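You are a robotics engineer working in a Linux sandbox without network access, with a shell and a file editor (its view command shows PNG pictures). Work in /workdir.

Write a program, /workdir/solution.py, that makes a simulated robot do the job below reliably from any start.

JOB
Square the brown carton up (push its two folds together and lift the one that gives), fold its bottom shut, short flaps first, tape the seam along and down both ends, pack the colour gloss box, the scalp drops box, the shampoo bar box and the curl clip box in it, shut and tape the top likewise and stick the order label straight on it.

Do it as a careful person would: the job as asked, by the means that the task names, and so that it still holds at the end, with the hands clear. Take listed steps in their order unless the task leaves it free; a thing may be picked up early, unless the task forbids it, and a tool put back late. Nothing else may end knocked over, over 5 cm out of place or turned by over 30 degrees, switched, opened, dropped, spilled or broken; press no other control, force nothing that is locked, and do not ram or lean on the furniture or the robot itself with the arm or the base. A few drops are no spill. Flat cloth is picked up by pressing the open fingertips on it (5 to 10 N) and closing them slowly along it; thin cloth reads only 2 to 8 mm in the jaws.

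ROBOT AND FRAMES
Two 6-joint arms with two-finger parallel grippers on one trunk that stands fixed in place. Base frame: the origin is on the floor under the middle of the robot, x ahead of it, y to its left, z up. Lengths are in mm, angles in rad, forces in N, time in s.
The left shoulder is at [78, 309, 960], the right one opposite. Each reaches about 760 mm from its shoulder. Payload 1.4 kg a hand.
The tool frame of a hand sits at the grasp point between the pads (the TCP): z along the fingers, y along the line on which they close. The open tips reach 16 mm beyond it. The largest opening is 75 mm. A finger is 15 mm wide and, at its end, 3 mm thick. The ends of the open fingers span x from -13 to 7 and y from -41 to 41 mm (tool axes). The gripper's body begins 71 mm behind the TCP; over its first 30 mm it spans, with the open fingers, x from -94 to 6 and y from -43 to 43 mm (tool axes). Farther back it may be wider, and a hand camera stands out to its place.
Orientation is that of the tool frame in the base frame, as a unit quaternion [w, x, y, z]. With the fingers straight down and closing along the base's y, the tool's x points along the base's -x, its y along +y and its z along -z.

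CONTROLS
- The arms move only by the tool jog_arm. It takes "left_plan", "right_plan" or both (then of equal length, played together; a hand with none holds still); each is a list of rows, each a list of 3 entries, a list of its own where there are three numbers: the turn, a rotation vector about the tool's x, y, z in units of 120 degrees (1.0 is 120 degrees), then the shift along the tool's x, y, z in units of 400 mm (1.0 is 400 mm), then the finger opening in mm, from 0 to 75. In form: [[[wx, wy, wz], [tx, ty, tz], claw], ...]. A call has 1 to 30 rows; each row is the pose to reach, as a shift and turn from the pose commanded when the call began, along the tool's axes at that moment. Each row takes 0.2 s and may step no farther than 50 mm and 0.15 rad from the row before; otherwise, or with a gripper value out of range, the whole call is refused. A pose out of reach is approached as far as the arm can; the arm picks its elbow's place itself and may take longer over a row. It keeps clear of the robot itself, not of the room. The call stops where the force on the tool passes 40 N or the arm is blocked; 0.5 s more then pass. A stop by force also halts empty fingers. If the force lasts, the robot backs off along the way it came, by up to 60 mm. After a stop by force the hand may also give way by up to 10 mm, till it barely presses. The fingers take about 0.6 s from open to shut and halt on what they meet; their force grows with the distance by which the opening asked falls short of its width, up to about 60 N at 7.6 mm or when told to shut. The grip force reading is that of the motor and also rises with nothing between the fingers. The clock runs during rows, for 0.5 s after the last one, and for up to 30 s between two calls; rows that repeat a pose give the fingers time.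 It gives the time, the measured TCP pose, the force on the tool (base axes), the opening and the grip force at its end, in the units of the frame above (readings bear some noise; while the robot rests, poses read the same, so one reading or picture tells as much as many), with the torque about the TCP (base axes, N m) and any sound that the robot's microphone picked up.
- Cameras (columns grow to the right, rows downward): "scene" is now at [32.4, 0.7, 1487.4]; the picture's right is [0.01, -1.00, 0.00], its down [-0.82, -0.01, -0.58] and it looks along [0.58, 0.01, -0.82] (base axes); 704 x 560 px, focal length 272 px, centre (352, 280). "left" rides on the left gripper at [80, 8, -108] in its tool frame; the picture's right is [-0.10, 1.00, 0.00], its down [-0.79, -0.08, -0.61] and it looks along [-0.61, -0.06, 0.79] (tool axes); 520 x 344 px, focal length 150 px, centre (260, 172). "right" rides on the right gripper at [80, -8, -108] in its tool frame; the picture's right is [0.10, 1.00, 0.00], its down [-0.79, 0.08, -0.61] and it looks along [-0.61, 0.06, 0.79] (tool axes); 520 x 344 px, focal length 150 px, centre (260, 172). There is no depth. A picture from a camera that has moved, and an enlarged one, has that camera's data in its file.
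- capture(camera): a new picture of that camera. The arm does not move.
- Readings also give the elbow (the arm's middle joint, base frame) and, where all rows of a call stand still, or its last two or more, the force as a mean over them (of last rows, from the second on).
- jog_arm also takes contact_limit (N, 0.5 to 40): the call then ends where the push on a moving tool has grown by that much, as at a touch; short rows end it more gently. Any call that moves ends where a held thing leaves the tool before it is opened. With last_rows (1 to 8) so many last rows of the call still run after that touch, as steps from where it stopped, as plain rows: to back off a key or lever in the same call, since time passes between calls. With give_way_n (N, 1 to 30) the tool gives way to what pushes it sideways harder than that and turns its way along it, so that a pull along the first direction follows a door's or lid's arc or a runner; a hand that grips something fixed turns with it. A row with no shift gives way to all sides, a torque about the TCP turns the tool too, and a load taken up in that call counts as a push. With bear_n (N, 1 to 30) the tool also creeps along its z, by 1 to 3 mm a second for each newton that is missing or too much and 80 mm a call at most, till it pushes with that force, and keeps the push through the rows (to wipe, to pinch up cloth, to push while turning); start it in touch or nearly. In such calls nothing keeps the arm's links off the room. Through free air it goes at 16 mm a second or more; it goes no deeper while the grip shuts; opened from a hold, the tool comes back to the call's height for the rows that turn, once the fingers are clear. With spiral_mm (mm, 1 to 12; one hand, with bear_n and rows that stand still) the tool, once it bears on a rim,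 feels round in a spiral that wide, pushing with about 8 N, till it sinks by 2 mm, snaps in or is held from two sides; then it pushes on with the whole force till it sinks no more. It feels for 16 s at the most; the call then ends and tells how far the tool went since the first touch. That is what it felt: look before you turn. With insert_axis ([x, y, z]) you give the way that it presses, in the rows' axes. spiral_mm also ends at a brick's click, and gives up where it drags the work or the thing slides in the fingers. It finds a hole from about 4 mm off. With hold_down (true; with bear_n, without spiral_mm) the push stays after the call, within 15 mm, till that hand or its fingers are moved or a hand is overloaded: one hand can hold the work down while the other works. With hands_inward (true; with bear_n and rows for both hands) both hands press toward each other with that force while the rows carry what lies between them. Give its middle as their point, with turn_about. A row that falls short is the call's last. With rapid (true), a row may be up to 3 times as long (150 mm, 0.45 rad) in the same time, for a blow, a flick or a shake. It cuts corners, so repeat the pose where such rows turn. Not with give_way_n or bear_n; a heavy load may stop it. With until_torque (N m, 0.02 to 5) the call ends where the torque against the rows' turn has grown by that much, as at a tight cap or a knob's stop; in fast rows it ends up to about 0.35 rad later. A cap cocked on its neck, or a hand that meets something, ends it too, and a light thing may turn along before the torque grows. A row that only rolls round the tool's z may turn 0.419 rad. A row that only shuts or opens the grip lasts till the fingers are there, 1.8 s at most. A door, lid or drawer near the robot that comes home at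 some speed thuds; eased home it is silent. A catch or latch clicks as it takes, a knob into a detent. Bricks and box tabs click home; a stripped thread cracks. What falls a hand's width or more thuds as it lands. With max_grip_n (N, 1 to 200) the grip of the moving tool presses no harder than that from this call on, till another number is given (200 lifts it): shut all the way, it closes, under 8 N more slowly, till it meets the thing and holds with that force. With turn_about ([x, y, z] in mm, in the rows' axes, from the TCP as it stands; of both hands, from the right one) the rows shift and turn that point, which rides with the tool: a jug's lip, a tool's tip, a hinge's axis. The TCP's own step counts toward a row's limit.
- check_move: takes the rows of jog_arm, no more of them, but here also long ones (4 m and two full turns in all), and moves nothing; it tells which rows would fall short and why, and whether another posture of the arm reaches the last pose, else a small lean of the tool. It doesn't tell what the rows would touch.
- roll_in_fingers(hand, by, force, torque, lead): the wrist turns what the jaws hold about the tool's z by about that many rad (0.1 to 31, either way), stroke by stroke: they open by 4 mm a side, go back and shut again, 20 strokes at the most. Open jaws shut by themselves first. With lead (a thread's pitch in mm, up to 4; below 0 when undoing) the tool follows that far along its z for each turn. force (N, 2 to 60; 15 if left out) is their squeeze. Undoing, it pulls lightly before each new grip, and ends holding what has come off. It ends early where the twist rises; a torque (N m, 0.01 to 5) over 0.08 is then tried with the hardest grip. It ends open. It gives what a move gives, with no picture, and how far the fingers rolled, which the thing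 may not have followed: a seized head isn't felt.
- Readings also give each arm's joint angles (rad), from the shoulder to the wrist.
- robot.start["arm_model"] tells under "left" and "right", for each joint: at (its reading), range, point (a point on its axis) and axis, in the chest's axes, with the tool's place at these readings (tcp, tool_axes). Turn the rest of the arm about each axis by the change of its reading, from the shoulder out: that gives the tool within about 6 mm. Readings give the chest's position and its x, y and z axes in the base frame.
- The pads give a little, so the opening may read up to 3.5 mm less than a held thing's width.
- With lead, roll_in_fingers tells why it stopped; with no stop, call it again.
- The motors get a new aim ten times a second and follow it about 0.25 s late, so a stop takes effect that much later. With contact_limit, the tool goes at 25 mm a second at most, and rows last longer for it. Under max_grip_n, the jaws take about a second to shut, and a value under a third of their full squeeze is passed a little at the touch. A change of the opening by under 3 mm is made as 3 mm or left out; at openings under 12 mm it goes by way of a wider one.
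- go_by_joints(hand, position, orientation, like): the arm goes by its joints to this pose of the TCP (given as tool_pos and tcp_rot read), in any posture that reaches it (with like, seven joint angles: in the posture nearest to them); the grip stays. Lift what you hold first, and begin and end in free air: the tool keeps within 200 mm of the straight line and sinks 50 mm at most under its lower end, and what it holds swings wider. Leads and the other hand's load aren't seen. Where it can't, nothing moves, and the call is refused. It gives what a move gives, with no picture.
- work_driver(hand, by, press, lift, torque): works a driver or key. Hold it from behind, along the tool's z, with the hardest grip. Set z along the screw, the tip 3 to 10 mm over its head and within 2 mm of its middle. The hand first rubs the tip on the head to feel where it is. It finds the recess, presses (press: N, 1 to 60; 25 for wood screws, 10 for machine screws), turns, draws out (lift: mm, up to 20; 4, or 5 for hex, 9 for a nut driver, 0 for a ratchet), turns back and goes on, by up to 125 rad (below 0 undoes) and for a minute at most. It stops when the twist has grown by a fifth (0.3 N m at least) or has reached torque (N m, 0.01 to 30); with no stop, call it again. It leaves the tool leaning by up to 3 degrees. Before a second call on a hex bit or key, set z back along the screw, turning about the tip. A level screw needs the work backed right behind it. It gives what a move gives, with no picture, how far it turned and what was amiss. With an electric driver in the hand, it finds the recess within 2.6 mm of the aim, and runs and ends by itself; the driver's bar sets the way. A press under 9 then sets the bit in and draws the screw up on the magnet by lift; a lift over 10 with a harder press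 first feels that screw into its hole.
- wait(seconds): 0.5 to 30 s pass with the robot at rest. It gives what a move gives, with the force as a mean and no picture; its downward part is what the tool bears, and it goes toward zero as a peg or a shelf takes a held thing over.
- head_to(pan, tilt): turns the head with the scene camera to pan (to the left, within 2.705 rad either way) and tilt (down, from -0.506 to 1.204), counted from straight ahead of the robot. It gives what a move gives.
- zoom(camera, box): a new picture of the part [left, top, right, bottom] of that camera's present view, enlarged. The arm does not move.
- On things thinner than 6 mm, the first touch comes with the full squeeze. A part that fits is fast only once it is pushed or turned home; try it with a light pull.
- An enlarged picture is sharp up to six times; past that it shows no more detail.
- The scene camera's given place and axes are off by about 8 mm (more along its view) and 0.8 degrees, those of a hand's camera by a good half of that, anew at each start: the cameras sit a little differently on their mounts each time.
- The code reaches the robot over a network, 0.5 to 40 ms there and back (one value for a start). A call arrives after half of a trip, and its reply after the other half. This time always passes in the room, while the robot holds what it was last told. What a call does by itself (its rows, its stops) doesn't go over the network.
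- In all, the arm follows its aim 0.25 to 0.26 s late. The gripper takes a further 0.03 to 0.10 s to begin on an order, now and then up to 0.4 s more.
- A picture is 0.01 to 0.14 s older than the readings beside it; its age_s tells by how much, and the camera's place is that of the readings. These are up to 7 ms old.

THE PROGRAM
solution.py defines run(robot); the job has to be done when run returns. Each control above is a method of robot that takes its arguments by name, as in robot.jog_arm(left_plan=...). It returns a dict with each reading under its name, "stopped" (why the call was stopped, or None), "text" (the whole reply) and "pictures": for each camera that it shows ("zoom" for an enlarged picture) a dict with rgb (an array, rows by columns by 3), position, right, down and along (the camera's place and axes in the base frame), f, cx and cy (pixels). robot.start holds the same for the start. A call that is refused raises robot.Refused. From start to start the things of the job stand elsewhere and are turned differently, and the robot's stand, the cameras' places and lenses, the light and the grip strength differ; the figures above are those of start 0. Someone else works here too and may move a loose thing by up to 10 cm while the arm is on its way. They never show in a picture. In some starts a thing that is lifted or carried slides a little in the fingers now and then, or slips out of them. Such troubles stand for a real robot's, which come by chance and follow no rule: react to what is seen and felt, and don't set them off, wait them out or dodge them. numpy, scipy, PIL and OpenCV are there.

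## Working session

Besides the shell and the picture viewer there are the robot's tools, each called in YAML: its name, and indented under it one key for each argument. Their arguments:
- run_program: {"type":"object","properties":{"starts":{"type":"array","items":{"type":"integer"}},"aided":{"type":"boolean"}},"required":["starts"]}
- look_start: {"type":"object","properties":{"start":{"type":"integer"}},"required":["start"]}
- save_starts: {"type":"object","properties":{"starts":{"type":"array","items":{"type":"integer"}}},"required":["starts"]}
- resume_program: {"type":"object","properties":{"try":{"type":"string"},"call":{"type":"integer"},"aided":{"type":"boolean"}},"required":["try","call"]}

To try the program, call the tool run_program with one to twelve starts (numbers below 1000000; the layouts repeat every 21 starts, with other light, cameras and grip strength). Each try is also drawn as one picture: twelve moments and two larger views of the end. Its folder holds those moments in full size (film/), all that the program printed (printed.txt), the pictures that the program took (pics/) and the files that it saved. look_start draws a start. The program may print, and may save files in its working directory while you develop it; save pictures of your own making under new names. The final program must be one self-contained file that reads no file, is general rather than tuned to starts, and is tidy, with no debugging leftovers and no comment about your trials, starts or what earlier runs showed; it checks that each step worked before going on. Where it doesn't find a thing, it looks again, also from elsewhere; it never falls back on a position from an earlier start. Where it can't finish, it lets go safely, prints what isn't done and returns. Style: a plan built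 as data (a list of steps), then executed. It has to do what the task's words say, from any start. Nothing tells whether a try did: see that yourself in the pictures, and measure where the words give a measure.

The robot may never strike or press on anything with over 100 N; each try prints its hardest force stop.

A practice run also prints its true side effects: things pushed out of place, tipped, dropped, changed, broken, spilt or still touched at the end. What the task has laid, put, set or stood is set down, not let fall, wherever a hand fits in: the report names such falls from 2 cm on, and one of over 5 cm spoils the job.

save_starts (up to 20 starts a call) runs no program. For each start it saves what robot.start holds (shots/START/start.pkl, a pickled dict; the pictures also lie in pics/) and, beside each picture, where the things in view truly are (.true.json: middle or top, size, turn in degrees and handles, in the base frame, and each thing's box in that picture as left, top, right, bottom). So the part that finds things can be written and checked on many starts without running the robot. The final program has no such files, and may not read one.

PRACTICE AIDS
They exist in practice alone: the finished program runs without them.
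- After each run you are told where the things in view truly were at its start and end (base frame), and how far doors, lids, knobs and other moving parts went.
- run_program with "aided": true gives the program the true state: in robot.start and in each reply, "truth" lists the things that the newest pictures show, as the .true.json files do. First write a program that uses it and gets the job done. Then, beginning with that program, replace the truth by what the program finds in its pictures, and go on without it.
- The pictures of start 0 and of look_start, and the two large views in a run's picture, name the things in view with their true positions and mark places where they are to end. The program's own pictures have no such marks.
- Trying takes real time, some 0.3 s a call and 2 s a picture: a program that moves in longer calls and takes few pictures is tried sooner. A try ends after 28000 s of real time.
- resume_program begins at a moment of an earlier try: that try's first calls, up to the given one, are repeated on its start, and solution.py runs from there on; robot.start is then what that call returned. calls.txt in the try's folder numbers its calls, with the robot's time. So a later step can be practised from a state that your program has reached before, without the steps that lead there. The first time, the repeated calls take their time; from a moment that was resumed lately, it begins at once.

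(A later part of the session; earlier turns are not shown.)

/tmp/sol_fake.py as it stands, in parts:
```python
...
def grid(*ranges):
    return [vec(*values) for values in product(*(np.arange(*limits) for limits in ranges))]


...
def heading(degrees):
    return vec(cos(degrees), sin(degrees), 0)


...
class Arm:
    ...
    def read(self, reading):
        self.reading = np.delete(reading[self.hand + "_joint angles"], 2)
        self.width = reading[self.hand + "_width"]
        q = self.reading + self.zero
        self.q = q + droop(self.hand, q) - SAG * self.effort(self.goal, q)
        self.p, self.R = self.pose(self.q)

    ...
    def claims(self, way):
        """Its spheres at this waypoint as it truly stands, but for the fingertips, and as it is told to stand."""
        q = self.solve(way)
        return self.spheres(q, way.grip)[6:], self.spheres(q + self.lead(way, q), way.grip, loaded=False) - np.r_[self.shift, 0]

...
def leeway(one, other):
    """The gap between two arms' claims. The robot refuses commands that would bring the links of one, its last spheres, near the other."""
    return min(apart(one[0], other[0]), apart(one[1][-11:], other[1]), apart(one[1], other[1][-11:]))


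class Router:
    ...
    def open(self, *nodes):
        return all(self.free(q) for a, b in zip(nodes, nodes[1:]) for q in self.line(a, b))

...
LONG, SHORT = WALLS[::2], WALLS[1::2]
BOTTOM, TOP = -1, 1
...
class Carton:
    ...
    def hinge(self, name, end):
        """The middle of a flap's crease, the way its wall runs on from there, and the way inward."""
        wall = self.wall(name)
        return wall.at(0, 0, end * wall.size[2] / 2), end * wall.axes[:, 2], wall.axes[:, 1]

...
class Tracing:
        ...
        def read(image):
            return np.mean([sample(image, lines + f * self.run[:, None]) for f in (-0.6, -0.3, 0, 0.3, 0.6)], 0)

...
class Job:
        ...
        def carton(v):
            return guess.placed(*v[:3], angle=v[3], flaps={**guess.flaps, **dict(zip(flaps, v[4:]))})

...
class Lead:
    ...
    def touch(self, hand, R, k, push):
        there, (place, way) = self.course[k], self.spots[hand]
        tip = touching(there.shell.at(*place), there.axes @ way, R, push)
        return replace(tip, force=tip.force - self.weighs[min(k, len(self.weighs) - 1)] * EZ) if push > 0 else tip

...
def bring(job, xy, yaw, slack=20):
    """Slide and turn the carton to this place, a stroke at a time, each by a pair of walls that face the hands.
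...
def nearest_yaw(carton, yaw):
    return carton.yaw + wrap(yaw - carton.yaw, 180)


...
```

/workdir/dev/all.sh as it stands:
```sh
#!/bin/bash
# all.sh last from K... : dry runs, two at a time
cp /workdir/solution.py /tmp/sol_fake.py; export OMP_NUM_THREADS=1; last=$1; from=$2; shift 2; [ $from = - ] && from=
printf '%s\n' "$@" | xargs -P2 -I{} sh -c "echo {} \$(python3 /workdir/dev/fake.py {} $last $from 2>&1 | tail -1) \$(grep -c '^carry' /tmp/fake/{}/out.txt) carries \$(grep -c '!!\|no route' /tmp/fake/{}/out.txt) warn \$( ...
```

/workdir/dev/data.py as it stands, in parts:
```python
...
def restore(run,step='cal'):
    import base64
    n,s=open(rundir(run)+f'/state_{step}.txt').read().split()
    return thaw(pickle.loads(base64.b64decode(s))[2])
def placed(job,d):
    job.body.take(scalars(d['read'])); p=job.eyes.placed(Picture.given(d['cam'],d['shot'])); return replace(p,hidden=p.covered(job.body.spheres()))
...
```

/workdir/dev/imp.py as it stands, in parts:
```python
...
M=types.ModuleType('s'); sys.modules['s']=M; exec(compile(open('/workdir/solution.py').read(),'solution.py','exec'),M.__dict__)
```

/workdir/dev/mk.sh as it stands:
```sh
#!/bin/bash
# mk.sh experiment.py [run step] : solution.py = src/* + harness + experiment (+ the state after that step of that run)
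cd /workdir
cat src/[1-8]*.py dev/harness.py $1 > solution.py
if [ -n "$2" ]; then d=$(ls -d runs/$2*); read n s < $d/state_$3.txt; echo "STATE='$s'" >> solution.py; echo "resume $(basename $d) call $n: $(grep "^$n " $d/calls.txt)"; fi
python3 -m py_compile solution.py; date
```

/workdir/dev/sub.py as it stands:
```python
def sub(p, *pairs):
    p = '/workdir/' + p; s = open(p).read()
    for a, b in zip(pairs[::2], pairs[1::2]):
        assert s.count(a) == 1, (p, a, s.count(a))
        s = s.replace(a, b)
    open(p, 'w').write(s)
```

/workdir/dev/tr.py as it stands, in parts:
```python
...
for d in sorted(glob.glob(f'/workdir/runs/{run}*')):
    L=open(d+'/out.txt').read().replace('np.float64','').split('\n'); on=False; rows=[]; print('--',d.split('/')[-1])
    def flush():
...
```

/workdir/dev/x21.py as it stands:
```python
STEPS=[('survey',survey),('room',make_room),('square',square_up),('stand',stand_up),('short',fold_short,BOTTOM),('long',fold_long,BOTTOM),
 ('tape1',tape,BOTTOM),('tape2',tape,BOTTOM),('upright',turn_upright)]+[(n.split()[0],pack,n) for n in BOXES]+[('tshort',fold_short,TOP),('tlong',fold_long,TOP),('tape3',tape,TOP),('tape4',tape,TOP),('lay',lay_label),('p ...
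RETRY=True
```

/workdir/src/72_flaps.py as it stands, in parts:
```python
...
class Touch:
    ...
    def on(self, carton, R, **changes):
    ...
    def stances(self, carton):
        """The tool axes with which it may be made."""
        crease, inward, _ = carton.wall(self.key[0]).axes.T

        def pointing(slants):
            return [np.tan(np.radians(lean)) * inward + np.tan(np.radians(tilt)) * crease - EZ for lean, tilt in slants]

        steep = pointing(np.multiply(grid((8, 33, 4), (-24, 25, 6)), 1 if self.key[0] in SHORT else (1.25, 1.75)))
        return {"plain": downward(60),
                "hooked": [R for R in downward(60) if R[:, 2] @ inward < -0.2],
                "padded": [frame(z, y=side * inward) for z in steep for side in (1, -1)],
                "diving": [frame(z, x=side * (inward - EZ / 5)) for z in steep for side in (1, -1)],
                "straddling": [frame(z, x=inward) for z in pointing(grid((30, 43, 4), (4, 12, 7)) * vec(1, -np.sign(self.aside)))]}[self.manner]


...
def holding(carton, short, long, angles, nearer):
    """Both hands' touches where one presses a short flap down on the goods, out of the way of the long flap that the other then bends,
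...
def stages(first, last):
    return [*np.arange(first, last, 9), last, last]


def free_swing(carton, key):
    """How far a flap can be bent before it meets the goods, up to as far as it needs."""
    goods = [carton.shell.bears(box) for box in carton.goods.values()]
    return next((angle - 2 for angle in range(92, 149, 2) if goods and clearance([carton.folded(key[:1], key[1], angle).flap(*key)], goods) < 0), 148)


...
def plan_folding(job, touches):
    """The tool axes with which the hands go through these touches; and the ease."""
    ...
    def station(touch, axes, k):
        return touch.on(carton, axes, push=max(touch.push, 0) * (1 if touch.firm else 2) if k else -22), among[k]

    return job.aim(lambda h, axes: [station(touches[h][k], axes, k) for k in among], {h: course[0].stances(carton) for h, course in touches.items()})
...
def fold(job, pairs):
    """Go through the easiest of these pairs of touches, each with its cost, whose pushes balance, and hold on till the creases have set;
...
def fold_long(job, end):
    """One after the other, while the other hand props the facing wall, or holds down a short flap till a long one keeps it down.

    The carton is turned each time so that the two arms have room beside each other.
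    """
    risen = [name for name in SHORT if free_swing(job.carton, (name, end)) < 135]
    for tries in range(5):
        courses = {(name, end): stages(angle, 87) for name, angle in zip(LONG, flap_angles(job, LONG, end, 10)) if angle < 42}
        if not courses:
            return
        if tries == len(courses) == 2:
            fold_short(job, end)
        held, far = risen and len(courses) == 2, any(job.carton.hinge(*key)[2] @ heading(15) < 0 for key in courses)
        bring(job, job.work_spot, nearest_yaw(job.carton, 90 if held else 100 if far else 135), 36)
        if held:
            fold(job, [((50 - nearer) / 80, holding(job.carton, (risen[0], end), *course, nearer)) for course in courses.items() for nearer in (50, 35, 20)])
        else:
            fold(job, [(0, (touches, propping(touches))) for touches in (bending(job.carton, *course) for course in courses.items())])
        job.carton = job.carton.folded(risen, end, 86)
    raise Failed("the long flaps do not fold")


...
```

```bash
cd /workdir && python3 - <<'EOF'
exec(open('/workdir/dev/sub.py').read())
sub('src/72_flaps.py',
'grid((30, 43, 4), (4, 12, 7))','grid((38, 43, 4), (-4, 7, 5))',
'''        return touch.on(carton, axes, push=max(touch.push, 0) * (1 if touch.firm else 2) if k else -22), among[k]
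''','''        way = touch.on(carton, axes, push=max(touch.push, 0) * (1 if touch.firm else 2) if k else -22)
        return replace(way, grip=way.grip + 24 * (touch.manner == "straddling")), among[k]
''')
EOF
dev/mk.sh dev/x21.py; cat > /tmp/t2.py <<'EOF'
exec(open('/workdir/dev/data.py').read())
os.chdir('/tmp'); M.log=lambda *a:None
for run in sys.argv[1:]:
  for yaw in (62,70,78,86,94):
    job=restore(run,'tshort'); c=job.carton; c=job.carton=c.placed(*job.work_spot,nearest_yaw(c,yaw))
    short=[(n,TOP) for n in SHORT if free_swing(c,(n,TOP))<135][0]
    long=[(n,TOP) for n in LONG if c.hinge(n,TOP)[2][0]>0][0]
    out=[]
    for nearer in (35,20):
        L,R=holding(c,short,long,stages(0,87),nearer); Rr,e=plan_folding(job,{'left':L,'right':R})
        gap=min(leeway(job.body.left.claims(a.on(c,Rr['left'])),job.body.right.claims(b.on(c,Rr['right']))) for a,b in zip(L,R))
        out.append(f"{nearer}: {e:.2f} gap={gap:.0f} L{Rr['left'][:,2].round(2).tolist()} x{Rr['left'][:,0].round(1).tolist()} R{Rr['right'][:,2].round(2).tolist()}")
    print(run[-2:],c.centre[:2],yaw,' | '.join(out),flush=True)
EOF
export OMP_NUM_THREADS=1; (python3 /tmp/t2.py 100_start66 100_start63 > /tmp/s1.txt & python3 /tmp/t2.py 100_start59 100_start61 > /tmp/s2.txt; wait); cat /tmp/s1.txt /tmp/s2.txt
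```

```text
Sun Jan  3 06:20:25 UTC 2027
66 [ 428.6 -140. ] 62 35: 0.58 gap=48 L[0.29, -0.34, -0.89] x[0.5, 0.9, -0.2] R[0.22, 0.64, -0.74] | 20: 0.58 gap=39 L[0.22, -0.31, -0.93] x[0.5, 0.9, -0.2] R[0.22, 0.64, -0.74]
66 [ 428.6 -140. ] 70 35: 0.87 gap=40 L[0.19, -0.43, -0.88] x[0.3, 0.9, -0.4] R[0.13, 0.66, -0.74] | 20: 0.87 gap=49 L[0.33, -0.3, -0.89] x[0.3, 0.9, -0.2] R[0.13, 0.66, -0.74]
66 [ 428.6 -140. ] 78 35: 0.87 gap=49 L[0.32, -0.4, -0.86] x[0.2, 0.9, -0.4] R[0.03, 0.67, -0.74] | 20: 0.87 gap=45 L[0.24, -0.4, -0.88] x[0.2, 0.9, -0.4] R[0.03, 0.67, -0.74]
66 [ 428.6 -140. ] 86 35: 0.83 gap=38 L[0.38, -0.36, -0.86] x[0.1, 0.9, -0.4] R[-0.06, 0.67, -0.74] | 20: 0.83 gap=45 L[0.3, -0.36, -0.88] x[0.1, 0.9, -0.4] R[-0.06, 0.67, -0.74]
66 [ 428.6 -140. ] 94 35: 0.60 gap=23 L[0.26, -0.49, -0.83] x[-0.1, 0.9, -0.5] R[-0.02, 0.67, -0.74] | 20: 0.60 gap=25 L[0.34, -0.32, -0.88] x[-0.1, 0.9, -0.4] R[-0.02, 0.67, -0.74]
63 [494.4 -90. ] 62 35: -1.07 gap=45 L[0.14, -0.28, -0.95] x[-0.5, -0.9, 0.2] R[0.31, 0.53, -0.79] | 20: -1.07 gap=44 L[0.14, -0.28, -0.95] x[-0.5, -0.9, 0.2] R[0.31, 0.53, -0.79]
63 [494.4 -90. ] 70 35: 0.51 gap=48 L[0.33, -0.3, -0.89] x[0.3, 0.9, -0.2] R[0.12, 0.66, -0.74] | 20: 0.51 gap=64 L[0.03, -0.39, -0.92] x[-0.3, -0.9, 0.4] R[0.12, 0.66, -0.74]
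63 [494.4 -90. ] 78 35: 0.90 gap=46 L[0.45, -0.26, -0.86] x[0.2, 1.0, -0.2] R[0.09, 0.66, -0.74] | 20: 0.90 gap=43 L[0.32, -0.4, -0.86] x[0.2, 0.9, -0.4] R[0.09, 0.66, -0.74]
63 [494.4 -90. ] 86 35: 0.75 gap=35 L[0.45, -0.35, -0.82] x[0.1, 0.9, -0.4] R[0.07, 0.67, -0.74] | 20: 0.75 gap=32 L[0.38, -0.36, -0.86] x[0.1, 0.9, -0.4] R[0.07, 0.67, -0.74]
63 [494.4 -90. ] 94 35: -1.03 gap=16 L[0.17, 0.01, -0.98] x[-0.1, 1.0, 0.0] R[-0.02, 0.62, -0.79] | 20: -1.03 gap=22 L[0.17, 0.01, -0.98] x[-0.1, 1.0, 0.0] R[-0.02, 0.62, -0.79]
59 [ 418.5 -150. ] 62 35: 0.64 gap=48 L[0.29, -0.34, -0.89] x[0.5, 0.9, -0.2] R[0.21, 0.64, -0.74] | 20: 0.64 gap=49 L[0.29, -0.34, -0.89] x[0.5, 0.9, -0.2] R[0.21, 0.64, -0.74]
59 [ 418.5 -150. ] 70 35: 0.89 gap=46 L[0.41, -0.32, -0.86] x[0.3, 0.9, -0.2] R[0.19, 0.64, -0.74] | 20: 0.89 gap=43 L[0.26, -0.45, -0.86] x[0.3, 0.9, -0.4] R[0.19, 0.64, -0.74]
59 [ 418.5 -150. ] 78 35: 0.89 gap=47 L[0.4, -0.41, -0.82] x[0.2, 0.9, -0.4] R[0.09, 0.66, -0.74] | 20: 0.89 gap=43 L[0.32, -0.4, -0.86] x[0.2, 0.9, -0.4] R[0.09, 0.66, -0.74]
59 [ 418.5 -150. ] 86 35: 0.89 gap=45 L[0.33, -0.51, -0.79] x[0.1, 0.9, -0.5] R[0.0, 0.67, -0.74] | 20: 0.89 gap=43 L[0.38, -0.36, -0.86] x[0.1, 0.9, -0.4] R[0.0, 0.67, -0.74]
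59 [ 418.5 -150. ] 94 35: 0.78 gap=36 L[0.4, -0.46, -0.79] x[-0.1, 0.9, -0.5] R[-0.03, 0.67, -0.74] | 20: 0.78 gap=34 L[0.26, -0.49, -0.83] x[-0.1, 0.9, -0.5] R[-0.03, 0.67, -0.74]
61 [ 418.6 -150. ] 62 35: 0.82 gap=48 L[0.29, -0.34, -0.89] x[0.5, 0.9, -0.2] R[0.22, 0.63, -0.74] | 20: 0.82 gap=49 L[0.29, -0.34, -0.89] x[0.5, 0.9, -0.2] R[0.22, 0.63, -0.74]
61 [ 418.6 -150. ] 70 35: 0.89 gap=46 L[0.41, -0.32, -0.86] x[0.3, 0.9, -0.2] R[0.19, 0.64, -0.74] | 20: 0.89 gap=44 L[0.26, -0.45, -0.86] x[0.3, 0.9, -0.4] R[0.19, 0.64, -0.74]
61 [ 418.6 -150. ] 78 35: 0.89 gap=47 L[0.4, -0.41, -0.82] x[0.2, 0.9, -0.4] R[0.1, 0.66, -0.74] | 20: 0.89 gap=44 L[0.32, -0.4, -0.86] x[0.2, 0.9, -0.4] R[0.1, 0.66, -0.74]
61 [ 418.6 -150. ] 86 35: 0.89 gap=46 L[0.33, -0.51, -0.79] x[0.1, 0.9, -0.5] R[0.01, 0.67, -0.74] | 20: 0.89 gap=44 L[0.38, -0.36, -0.86] x[0.1, 0.9, -0.4] R[0.01, 0.67, -0.74]
61 [ 418.6 -150. ] 94 35: 0.85 gap=40 L[0.47, -0.44, -0.76] x[-0.1, 0.9, -0.5] R[-0.02, 0.67, -0.74] | 20: 0.85 gap=41 L[0.33, -0.48, -0.81] x[-0.1, 0.9, -0.5] R[-0.02, 0.67, -0.74]
```

```bash
cd /workdir && python3 - <<'EOF'
exec(open('/workdir/dev/sub.py').read())
sub('src/72_flaps.py',
'''        bring(job, job.work_spot, nearest_yaw(job.carton, 90 if held else 100 if far else 135), 36)
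        if held:
            fold(job, [((50 - nearer) / 80, holding(job.carton, (risen[0], end), *course, nearer)) for course in courses.items() for nearer in (50, 35, 20)])
        else:
''','''        if risen and len(courses) == 2:
            bring(job, job.work_spot, nearest_yaw(job.carton, 78), 21)
            fold(job, [((35 - nearer) / 80 + 0.3 * is_far(key), holding(job.carton, (risen[0], end), key, angles, nearer))
                       for key, angles in courses.items() for nearer in (35, 20)])
        else:
            bring(job, job.work_spot, nearest_yaw(job.carton, 100 if any(map(is_far, courses)) else 135), 36)
''',
'''        held, far = risen and len(courses) == 2, any(job.carton.hinge(*key)[2] @ heading(15) < 0 for key in courses)
''','',
'''    risen = [name for name in SHORT if free_swing(job.carton, (name, end)) < 135]
''','''    def is_far(key):
        return job.carton.hinge(*key)[2] @ heading(15) < 0

    risen = [name for name in SHORT if free_swing(job.carton, (name, end)) < 135]
''')
EOF
dev/mk.sh dev/x21.py; dev/all.sh tlong curl $(seq 0 19); for k in $(seq 0 19); do echo $k $(grep -B1 "^fold" /tmp/fake/$k/out.txt | tail -11 | grep "^aim" | cut -d' ' -f2 | tr '\n' ' ') $(grep "^fold" /tmp/fake/$k/out.txt | tail -2 | head -1 | sed 's/np.float64//g'); done
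```

```text
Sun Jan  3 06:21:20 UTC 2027
0 0 carries 0 warn == tlong done #654 t=237.2 cpu=15.2
1 0 carries 0 warn == tlong done #633 t=252.9 cpu=15.8
2 0 carries 0 warn == tlong done #618 t=249.1 cpu=15.4
3 0 carries 0 warn == tlong done #611 t=252.1 cpu=15.6
4 0 carries 0 warn == tlong done #633 t=252.9 cpu=15.7
5 0 carries 0 warn == tlong done #657 t=250.6 cpu=15.6
6 0 carries 0 warn == tlong done #640 t=253.3 cpu=15.7
7 0 carries 0 warn == tlong done #620 t=250.7 cpu=15.5
9 0 carries 0 warn == tlong done #656 t=249.8 cpu=15.5
8 0 carries 0 warn == tlong done #642 t=256.7 cpu=15.7
10 0 carries 0 warn == tlong done #650 t=250.8 cpu=15.6
11 0 carries 0 warn == tlong done #653 t=256.5 cpu=15.6
13 0 carries 0 warn == tlong done #654 t=254.4 cpu=15.4
12 0 carries 0 warn == tlong done #611 t=250.2 cpu=15.3
15 0 carries 0 warn == tlong done #720 t=249.7 cpu=15.5
14 0 carries 0 warn == tlong done #719 t=252.8 cpu=15.6
17 0 carries 0 warn == tlong done #723 t=251.6 cpu=14.9
16 0 carries 0 warn == tlong done #739 t=253.7 cpu=15.3
18 0 carries 0 warn == tlong done #722 t=252.4 cpu=15.6
19 0 carries 0 warn == tlong done #757 t=253.8 cpu=16.1
0 1.0 0.78 0.89 0.9 fold {'left': (('front', 1), (35.0)), 'right': (('left', 1), (48.0))}
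1 1.0 0.89 0.89 0.93 fold {'left': (('front', 1), (35.0)), 'right': (('left', 1), (48.0))}
2 1.0 0.89 0.89 0.93 fold {'left': (('front', 1), (35.0)), 'right': (('left', 1), (48.0))}
3 1.0 0.89 0.89 0.95 fold {'left': (('front', 1), (35.0)), 'right': (('left', 1), (48.0))}
4 1.0 0.89 0.89 0.93 fold {'left': (('front', 1), (35.0)), 'right': (('left', 1), (48.0))}
5 1.0 0.89 0.89 0.9 fold {'left': (('front', 1), (35.0)), 'right': (('left', 1), (48.0))}
6 1.0 0.89 0.89 0.91 fold {'left': (('front', 1), (35.0)), 'right': (('left', 1), (48.0))}
7 1.0 0.85 0.89 0.9 fold {'left': (('front', 1), (35.0)), 'right': (('left', 1), (48.0))}
8 1.0 0.85 0.89 0.94 fold {'left': (('front', 1), (35.0)), 'right': (('left', 1), (48.0))}
9 1.0 0.89 0.89 0.93 fold {'left': (('front', 1), (35.0)), 'right': (('left', 1), (48.0))}
10 1.0 0.94 0.89 0.84 fold {'left': (('front', 1), (35.0)), 'right': (('left', 1), (48.0))}
11 1.0 0.89 0.89 0.93 fold {'left': (('front', 1), (35.0)), 'right': (('left', 1), (48.0))}
12 1.0 0.89 0.89 0.84 fold {'left': (('front', 1), (35.0)), 'right': (('left', 1), (48.0))}
13 1.0 0.89 0.89 0.99 fold {'left': (('front', 1), (35.0)), 'right': (('left', 1), (48.0))}
14 1.0 0.89 0.89 1.0 fold {'left': (('front', 1), (35.0)), 'right': (('left', 1), (48.0))}
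15 1.0 0.89 0.89 0.93 fold {'left': (('front', 1), (35.0)), 'right': (('left', 1), (48.0))}
16 1.0 0.89 0.89 0.9 fold {'left': (('front', 1), (35.0)), 'right': (('left', 1), (48.0))}
17 1.0 0.89 0.89 0.93 fold {'left': (('front', 1), (35.0)), 'right': (('left', 1), (48.0))}
18 1.0 0.89 0.89 1.0 fold {'left': (('front', 1), (35.0)), 'right': (('left', 1), (48.0))}
19 1.0 0.89 0.89 0.97 fold {'left': (('front', 1), (35.0)), 'right': (('left', 1), (48.0))}
```

```bash
cd /workdir && cat src/78_label.py
```

```text
# ---------------------------------------------------------------- labelling

PINCH, TACK = vec(-42, 23, 0), vec(36, 0, 0)
PITCHES = (0, 10, 20, 30)


def label_holds():
    """The ways to take the label by its faces, at a corner that stands off the feeder."""
    axes = [(side, frame(heading(-side * slant), y=up * EZ)) for side, slant, up in product((1, -1), (0, 15, 30, 45, 60), (1, -1))]
    return [Hold(PINCH * (1, side, 1) - R @ vec(-3, 0, TIP), R, 0, 28) for side, R in axes]


def pitched(label, pitch):
    """The label as it would point if it did not bend, with the held end pitched down so much."""
    axes = label.axes @ rot(EY, pitch)
    return Solid(label.at(PINCH[0], 0, 0) - PINCH[0] * axes[:, 0], axes, label.size)


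def label_places(carton, hold):
    """The label along the seam on either long flap, with the held corner at the carton's edge."""
    ways = unit(level(carton.along)) * [[1], [-1]]
    return [Solid(on_seam(carton, 0, 0.5) + 36 * np.sign(hold.p[1]) * np.cross(EZ, x), frame(EZ, x=x), vec(*KINDS[LABEL].size)) for x in ways]


def laying(hold, place, pitch):
    """The waypoints that bring the label down to this place, backward, so that its drooping end trails."""
    way = hold.on(pitched(place, pitch), 0)
    return [way.moved(ahead * place.axes[:, 0] + above * EZ) for ahead, above in ((15 + pitch, 65 + pitch), (5 + pitch / 2, 30 + pitch / 2), (0, 6))]


def plan_pressing(job, hand, points, beside, solids, lean=48):
    """The tool axes with which a hand presses on these points, clear of the other hand at this waypoint; and the ease."""
    def stations(h, R):
        return [(touching(point, -EZ, R, 9), solids) if h == hand else (beside, TRUNK) for point in points[:4:3] + points[-4::3]]

    R, ease = job.aim(stations, {hand: downward(lean), OTHER[hand]: [beside.R]})
    return R.get(hand), ease


def best_laying(job, hand, hold, carton):
    """The label's place on this carton and its pitch with which this hold lays it most easily, for the other hand to tack it; and the ease."""
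    solids = job.solids("carton", LABEL) + carton.solids()

    def checks(option):
        ways = laying(hold, *option)
        yield from job.body.eases(hand, [(way.moved(2 * EZ), solids) for way in ways], True)
        yield plan_pressing(job, OTHER[hand], [option[0].at(*TACK)], ways[-1], solids, 12)[1]

    return best_of([(pitch / 150, (place, pitch)) for place in label_places(carton, hold) for pitch in PITCHES], checks)


def plan_labelling(job):
    """The hand, its hold and pitch at the feeder, and where the carton is to stand; and the ease."""
    label, start, around = job.things[LABEL], job.carton, job.solids("carton", LABEL)
    stands = [(0, start)] + [(0.05 + abs(twist) / 400, start.placed(*job.work_spot, start.yaw + twist)) for twist in (20, 40, 60)]

    def checks(option):
        hand, hold, pitch, there = option
        pick = hold.on(pitched(label, pitch))
        yield from job.body.eases(hand, [(way, around + there.solids()) for way in (pick, pick.moved(-45 * unit(level(pick.R[:, 2]))))], True)
        yield best_laying(job, hand, hold, there)[1]

    return best_of([(cost + pitch / 150, (hand, hold, pitch, there)) for hand, hold, pitch, (cost, there) in product(SIDE, label_holds(), PITCHES, stands)], checks)


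def take_label(job):
    body, label = job.body, find(job, LABEL)
    hand, hold, pitch, there = feasible(plan_labelling(job), "take the label")
    log('LABEL', hand, np.sign(hold.p[1]), 'slant', round(azimuth(hold.R[:,2])), 'cam', round(azimuth(hold.R[:,0])), 'pitch', pitch)
    bring(job, there.centre[:2], there.yaw, 30)
    pick = hold.on(pitched(label, pitch))
    job.travel(exact=1, **{hand: pick.moved(-45 * unit(level(pick.R[:, 2])))})
    body.move(**{hand: pick}, step=10, exact=2, tag='round')
    body.move(**{hand: Way(grip=0.0)}, hold=6, tag='shut')
    body.move(**{hand: [Way(pick.p + label.axes @ shift) for shift in (vec(-20, 0, 30), vec(-50, 0, 110))]}, step=6, tag='peel')
    job.held = Held(LABEL, hand, hold, label, Solid(pick.p, pick.R, ZERO).local(pitched(label, pitch)))
    body.arms[hand].load = load_of(LABEL, job.held.seat)
    del job.things[LABEL]


def check_feeder(job):
    label = job.held.origin
    if KINDS[LABEL].confirm(place_of(label), [job.eyes.look("scene", label.centre, 300)], job.screens(LABEL)) is not None:
        job.body.arms[job.held.hand].load, job.held, job.things[LABEL] = Load(), None, label
        raise Failed("the label is still on the feeder")


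def label_on_carton(job, near, sure):
    """The label as the head sees it on the carton near this place; None if it is not there."""
    kind = replace(KINDS[LABEL], foot=near.centre[2], sure=sure)
    found = kind.confirm(place_of(near), [job.eyes.look("scene", near.centre, 300)], [])
    log('   label', near.centre, round(near.yaw, 1), found, truth_of(job, LABEL), truth_of(job, 'brown carton'))
    return None if found is None else kind.at(*found)


def press_on(job, hand, points):
    """Press on one point after the other, and stay on the last."""
    R = feasible(plan_pressing(job, hand, points, job.body.arms[OTHER[hand]].goal, job.solids()), "press the label down")
    job.travel(**{hand: touching(points[0], -EZ, R, -35)})
    job.body.move(**{hand: touching(points[0], -EZ, R, -8)}, exact=2, tag='near')
    job.body.move(**{hand: [touching(point, -EZ, R, push) for point in points for push in (-8, 0, 9, 9, 9, 0, -8)][:-2]}, hold=2, tag='pressed')


def straighten(job, goal, pitch):
    """Shift and turn the hand that holds the label over the carton till the label shows where it should be."""
    aim = goal
    for _ in range(3):
        seen = label_on_carton(job, goal.moved(2 * EZ), 0.6)
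        if seen is None or abs(goal.local(seen).centre[1]) < 4 and abs(goal.local(seen).yaw) < 2:
            return
        aim = aim.moved(-goal.local(seen).centre[1] * goal.axes[:, 1], -goal.local(seen).yaw)
        job.body.move(**{job.held.hand: laying(job.held.hold, aim, pitch)[-1]}, step=3, turn=2, exact=2)


def lay_label(job):
    """Lay the label on the carton and let go while the other hand tacks it down. Once it touches, it must not be lifted: the carton would come along."""
    measure(job)
    if not job.held:
        take_label(job)
    body, hand, hold = job.body, job.held.hand, job.held.hold
    arm, (goal, pitch) = body.arms[hand], feasible(best_laying(job, hand, hold, job.carton), "lay the label")
    log('   lay pitch', pitch)
    job.travel(exact=1, **{hand: laying(hold, goal, pitch)[0]})
    check_feeder(job)
    with suppress(Failed):
        body.move(**{hand: laying(hold, goal, pitch)[1:]}, step=5, exact=2, tag='laid')
        arm.load = Load()
        straighten(job, goal, pitch)
        press_on(job, OTHER[hand], [goal.at(*TACK)])
    job.held, job.things[LABEL] = None, goal
    body.move(**{hand: Way(arm.goal.p + 4 * EZ, grip=12.0)}, hold=3)
    body.move(**{hand: arm.goal.moved(45 * (EZ / 4 - arm.goal.R[:, 2]))}, step=5, tag='out')
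    body.move(**{OTHER[hand]: body.arms[OTHER[hand]].goal.moved(35 * EZ, ZERO)}, step=12)


def press_label(job):
    """Press the label down all over, from the tacked end on."""
    job.park()
    carton, label = measure(job), label_on_carton(job, job.things[LABEL], 0.7)
    if label is None:
        raise Failed("the label is not on the carton")
    points = [label.at(along, (-1)**k * aside, 0) for k, along in enumerate(range(48, -49, -16)) for aside in (-27, -9, 9, 27)]
    hand = max(SIDE, key=lambda hand: plan_pressing(job, hand, points, job.body.arms[OTHER[hand]].goal, job.solids())[1])
    press_on(job, hand, points)
    job.body.move(**{hand: job.body.arms[hand].goal.moved(35 * EZ, ZERO)}, step=12)
    job.park()
    carton, label = measure(job), label_on_carton(job, label, 0.7)
    if label is None or abs(wrap(label.yaw - carton.yaw, 180)) > 6:
        raise Failed("the label is not straight on the carton")
```

```bash
cd /workdir && dev/mk.sh dev/x21.py && cp solution.py /tmp/sol_101.py && python3 dev/clean.py /tmp/clean.py
grep -c straddling solution.py; grep -c "^STATE=" solution.py
```

```text
undefined set()
unused {None, '__post_init__', '__init__', '_'}
white {'h'}
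edges {'eye'}
2774 lines; longest 166
5
0
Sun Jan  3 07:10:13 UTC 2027
```

run_program:
  starts: [69,70,71,72,73,74,75,76,77,78,79,84]
  aided: true

```text
start 69: the program ran to its end; ended at 2619 s after 1383 calls; force stops 0; side effects: none; picture: runs/103_start69/film.png
truly, at the start (base frame, mm): brown carton middle [493.0, -239.0, 742.0], turned -95.0 degrees; colour gloss box middle [466.0, 107.0, 758.0], turned 167.0 degrees; brown carton inside top [451.0, -236.0, 818.0], turned -95.0 degrees; scalp drops box middle [386.0, 150.0, 758.0], turned -171.0 degrees; shampoo bar box middle [567.0, 94.0, 755.0], turned 136.0 degrees; curl clip box middle [550.0, -59.0, 752.0], turned -37.0 degrees; order label middle [712.0, 76.0, 815.0], turned -123.0 degrees; brown carton left bottom flap middle [414.0, -198.0, 748.0], turned to 0.0 degrees (shut 90.0, open 0.0); brown carton front bottom flap middle [407.0, -233.0, 742.0], turned to 0.0 degrees (shut 90.0, open 0.0); brown carton left wall middle [496.0, -204.0, 748.0], turned to 2.0 degrees (shut 90.0, open 0.0); brown carton back bottom flap middle [395.0, -382.0, 751.0], turned to 0.0 degrees (shut 90.0, open 0.0); brown carton left top flap middle [578.0, -211.0, 748.0], turned to 0.0 degrees (shut 90.0, open 0.0); brown carton back wall middle [481.0, -389.0, 751.0], turned to 178.0 degrees (shut 90.0, open 0.0); brown carton back top flap middle [567.0, -396.0, 751.0], turned to 0.0 degrees (shut 90.0, open 0.0)
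truly, at the end (base frame, mm): brown carton middle [518.0, -104.0, 790.0], turned -76.0 degrees; colour gloss box middle [402.0, -93.0, 765.0], turned 11.0 degrees; brown carton inside top [443.0, -123.0, 748.0], turned -76.0 degrees; scalp drops box middle [456.0, -73.0, 765.0], turned 13.0 degrees; shampoo bar box middle [392.0, -76.0, 798.0], turned -168.0 degrees; curl clip box middle [458.0, -63.0, 796.0], turned 13.0 degrees; order label middle [477.0, -125.0, 840.0], turned -167.0 degrees; red tape gun middle [583.0, -600.0, 769.0], turned 14.0 degrees; brown carton right wall middle [470.0, -234.0, 790.0], turned to 87.4 degrees (shut 90.0, open 0.0); brown carton right top flap middle [460.0, -198.0, 832.0], turned to 93.2 degrees (shut 90.0, open 0.0)
truly, parts that move: brown carton left bottom flap turns from 90 (shut) to 0 (open) degrees: 0 at the start, 0 to 154.3 on the way, 89.7 at the end; brown carton front bottom flap turns from 90 (shut) to 0 (open) degrees: 0 at the start, -2.4 to 90.4 on the way, 90 at the end; brown carton left wall turns from 90 (shut) to 0 (open) degrees: 2 at the start, 2 to 135 on the way, 87.4 at the end; brown carton back bottom flap turns from 90 (shut) to 0 (open) degrees: 0 at the start, -9.2 to 90.3 on the way, 90 at the end; brown carton left top flap turns from 90 (shut) to 0 (open) degrees: 0 at the start, -2.8 to 105.4 on the way, 90 at the end; brown carton back wall turns from 90 (shut) to 0 (open) degrees: 178 at the start, 45 to 178 on the way, 92.6 at the end; brown carton back top flap turns from 90 (shut) to 0 (open) degrees: 0 at the start, -4 to 90.3 on the way, 90.2 at the end; brown carton front top flap turns from 90 (shut) to 0 (open) degrees: 0 at the start, -1 to 90.5 on the way, 90.3 at the end

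start 70: the program ran to its end; ended at 2747 s after 1419 calls; force stops 0; side effects: none; picture: runs/103_start70/film.png
truly, at the start (base frame, mm): brown carton middle [364.0, -80.0, 742.0], turned -71.0 degrees; colour gloss box middle [395.0, 281.0, 758.0], turned -11.0 degrees; brown carton inside top [324.0, -93.0, 818.0], turned -71.0 degrees; scalp drops box middle [313.0, 119.0, 758.0], turned -169.0 degrees; shampoo bar box middle [514.0, 159.0, 755.0], turned 76.0 degrees; curl clip box middle [416.0, 136.0, 752.0], turned 53.0 degrees; order label middle [622.0, 126.0, 815.0], turned -110.0 degrees; brown carton left bottom flap middle [275.0, -73.0, 748.0], turned to 0.0 degrees (shut 90.0, open 0.0); brown carton front bottom flap middle [283.0, -108.0, 742.0], turned to 0.0 degrees (shut 90.0, open 0.0); brown carton left wall middle [353.0, -46.0, 748.0], turned to 2.0 degrees (shut 90.0, open 0.0); brown carton back bottom flap middle [331.0, -249.0, 751.0], turned to 0.0 degrees (shut 90.0, open 0.0); brown carton back wall middle [413.0, -222.0, 751.0], turned to 178.0 degrees (shut 90.0, open 0.0); brown carton left top flap middle [431.0, -20.0, 748.0], turned to 0.0 degrees (shut 90.0, open 0.0); brown carton front top flap middle [446.0, -52.0, 742.0], turned to 0.0 degrees (shut 90.0, open 0.0); brown carton back top flap middle [494.0, -194.0, 751.0], turned to 0.0 degrees (shut 90.0, open 0.0); label feeder middle [646.0, 117.0, 777.0], turned -110.0 degrees
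truly, at the end (base frame, mm): brown carton middle [490.0, -129.0, 790.0], turned -82.0 degrees; scalp drops box middle [431.0, -93.0, 765.0], turned 7.0 degrees; shampoo bar box middle [369.0, -92.0, 798.0], turned -173.0 degrees; curl clip box middle [436.0, -82.0, 796.0], turned -173.0 degrees; order label middle [447.0, -145.0, 840.0], turned -172.0 degrees; red tape gun middle [455.0, -514.0, 769.0], turned 11.0 degrees; brown carton right wall middle [429.0, -253.0, 790.0], turned to 87.6 degrees (shut 90.0, open 0.0); brown carton right top flap middle [423.0, -216.0, 832.0], turned to 93.4 degrees (shut 90.0, open 0.0); brown carton back top flap middle [376.0, -150.0, 838.0], turned to 90.2 degrees (shut 90.0, open 0.0); brown carton back wall middle [339.0, -155.0, 790.0], turned to 92.4 degrees (shut 90.0, open 0.0); brown carton back bottom flap middle [376.0, -150.0, 742.0], turned to 90.0 degrees (shut 90.0, open 0.0); brown carton front top flap middle [452.0, -134.0, 838.0], turned to 90.3 degrees (shut 90.0, open 0.0); brown carton front bottom flap middle [452.0, -134.0, 742.0], turned to 90.0 degrees (shut 90.0, open 0.0); carton leaflet middle [748.0, -244.0, 873.0], turned -87.0 degrees
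truly, parts that move: brown carton left bottom flap turns from 90 (shut) to 0 (open) degrees: 0 at the start, 0 to 156.3 on the way, 89.7 at the end; brown carton front bottom flap turns from 90 (shut) to 0 (open) degrees: 0 at the start, -1.5 to 90.5 on the way, 90 at the end; brown carton left wall turns from 90 (shut) to 0 (open) degrees: 2 at the start, 2 to 135 on the way, 87.6 at the end; brown carton back bottom flap turns from 90 (shut) to 0 (open) degrees: 0 at the start, -10.5 to 90.4 on the way, 90 at the end; brown carton back wall turns from 90 (shut) to 0 (open) degrees: 178 at the start, 45 to 178 on the way, 92.4 at the end; brown carton left top flap turns from 90 (shut) to 0 (open) degrees: 0 at the start, 0 to 105.2 on the way, 90 at the end; brown carton front top flap turns from 90 (shut) to 0 (open) degrees: 0 at the start, -0.9 to 90.5 on the way, 90.3 at the end; brown carton back top flap turns from 90 (shut) to 0 (open) degrees: 0 at the start, -3.2 to 90.4 on the way, 90.2 at the end
short: the short flaps do not stay down
tape1: a hand has run into something or lost its hold

start 71: the program ran to its end; ended at 2553 s after 1340 calls; force stops 0; side effects: none; picture: runs/103_start71/film.png
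truly, at the start (base frame, mm): brown carton middle [499.0, -73.0, 742.0], turned -94.0 degrees; colour gloss box middle [548.0, 307.0, 758.0], turned -98.0 degrees; brown carton inside top [457.0, -70.0, 818.0], turned -94.0 degrees; scalp drops box middle [446.0, 135.0, 758.0], turned -71.0 degrees; shampoo bar box middle [627.0, 165.0, 755.0], turned 176.0 degrees; curl clip box middle [608.0, 66.0, 752.0], turned 165.0 degrees; order label middle [714.0, 124.0, 815.0], turned -100.0 degrees; brown carton front bottom flap middle [413.0, -68.0, 742.0], turned to 0.0 degrees (shut 90.0, open 0.0); brown carton left bottom flap middle [419.0, -33.0, 748.0], turned to 0.0 degrees (shut 90.0, open 0.0); brown carton back bottom flap middle [404.0, -217.0, 751.0], turned to 0.0 degrees (shut 90.0, open 0.0); brown carton left wall middle [501.0, -38.0, 748.0], turned to 2.0 degrees (shut 90.0, open 0.0); brown carton back wall middle [490.0, -222.0, 751.0], turned to 178.0 degrees (shut 90.0, open 0.0); brown carton left top flap middle [583.0, -43.0, 748.0], turned to 0.0 degrees (shut 90.0, open 0.0); brown carton back top flap middle [576.0, -228.0, 751.0], turned to 0.0 degrees (shut 90.0, open 0.0)
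truly, at the end (base frame, mm): brown carton middle [519.0, -112.0, 790.0], turned -79.0 degrees; colour gloss box middle [408.0, -97.0, 765.0], turned 11.0 degrees; brown carton inside top [444.0, -128.0, 748.0], turned -79.0 degrees; scalp drops box middle [460.0, -79.0, 765.0], turned 12.0 degrees; shampoo bar box middle [395.0, -78.0, 798.0], turned 10.0 degrees; curl clip box middle [458.0, -66.0, 796.0], turned 11.0 degrees; order label middle [476.0, -129.0, 840.0], turned -169.0 degrees; red tape gun middle [686.0, -554.0, 769.0], turned -8.0 degrees; brown carton right wall middle [466.0, -240.0, 790.0], turned to 87.5 degrees (shut 90.0, open 0.0); brown carton right top flap middle [457.0, -203.0, 832.0], turned to 93.2 degrees (shut 90.0, open 0.0); carton leaflet middle [836.0, -185.0, 873.0], turned -91.0 degrees
truly, parts that move: brown carton front bottom flap turns from 90 (shut) to 0 (open) degrees: 0 at the start, -2.3 to 90.4 on the way, 90 at the end; brown carton left bottom flap turns from 90 (shut) to 0 (open) degrees: 0 at the start, -0.2 to 152.1 on the way, 89.7 at the end; brown carton back bottom flap turns from 90 (shut) to 0 (open) degrees: 0 at the start, -10.6 to 90.4 on the way, 90 at the end; brown carton left wall turns from 90 (shut) to 0 (open) degrees: 2 at the start, 2 to 135 on the way, 87.5 at the end; brown carton back wall turns from 90 (shut) to 0 (open) degrees: 178 at the start, 45 to 178 on the way, 92.5 at the end; brown carton left top flap turns from 90 (shut) to 0 (open) degrees: 0 at the start, -3.8 to 105.3 on the way, 90 at the end; brown carton back top flap turns from 90 (shut) to 0 (open) degrees: 0 at the start, -3.3 to 90.3 on the way, 90.2 at the end; brown carton front top flap turns from 90 (shut) to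 0 (open) degrees: 0 at the start, -1.3 to 90.5 on the way, 90.3 at the end

start 72: the program ran to its end; ended at 3075 s after 1677 calls; force stops 0; side effects: none; picture: runs/103_start72/film.png
truly, at the start (base frame, mm): brown carton middle [540.0, -145.0, 742.0], turned -90.0 degrees; colour gloss box middle [542.0, 198.0, 758.0], turned 113.0 degrees; brown carton inside top [498.0, -145.0, 818.0], turned -90.0 degrees; scalp drops box middle [455.0, 95.0, 758.0], turned -90.0 degrees; shampoo bar box middle [383.0, 22.0, 755.0], turned -166.0 degrees; curl clip box middle [595.0, 79.0, 752.0], turned -109.0 degrees; order label middle [690.0, 80.0, 815.0], turned -90.0 degrees; brown carton left bottom flap middle [458.0, -110.0, 748.0], turned to 0.0 degrees (shut 90.0, open 0.0); brown carton front bottom flap middle [454.0, -145.0, 742.0], turned to 0.0 degrees (shut 90.0, open 0.0); brown carton back bottom flap middle [454.0, -295.0, 751.0], turned to 0.0 degrees (shut 90.0, open 0.0); brown carton left wall middle [540.0, -110.0, 748.0], turned to 2.0 degrees (shut 90.0, open 0.0); brown carton back wall middle [540.0, -295.0, 751.0], turned to 178.0 degrees (shut 90.0, open 0.0); brown carton left top flap middle [622.0, -110.0, 748.0], turned to 0.0 degrees (shut 90.0, open 0.0); brown carton back top flap middle [626.0, -295.0, 751.0], turned to 0.0 degrees (shut 90.0, open 0.0)
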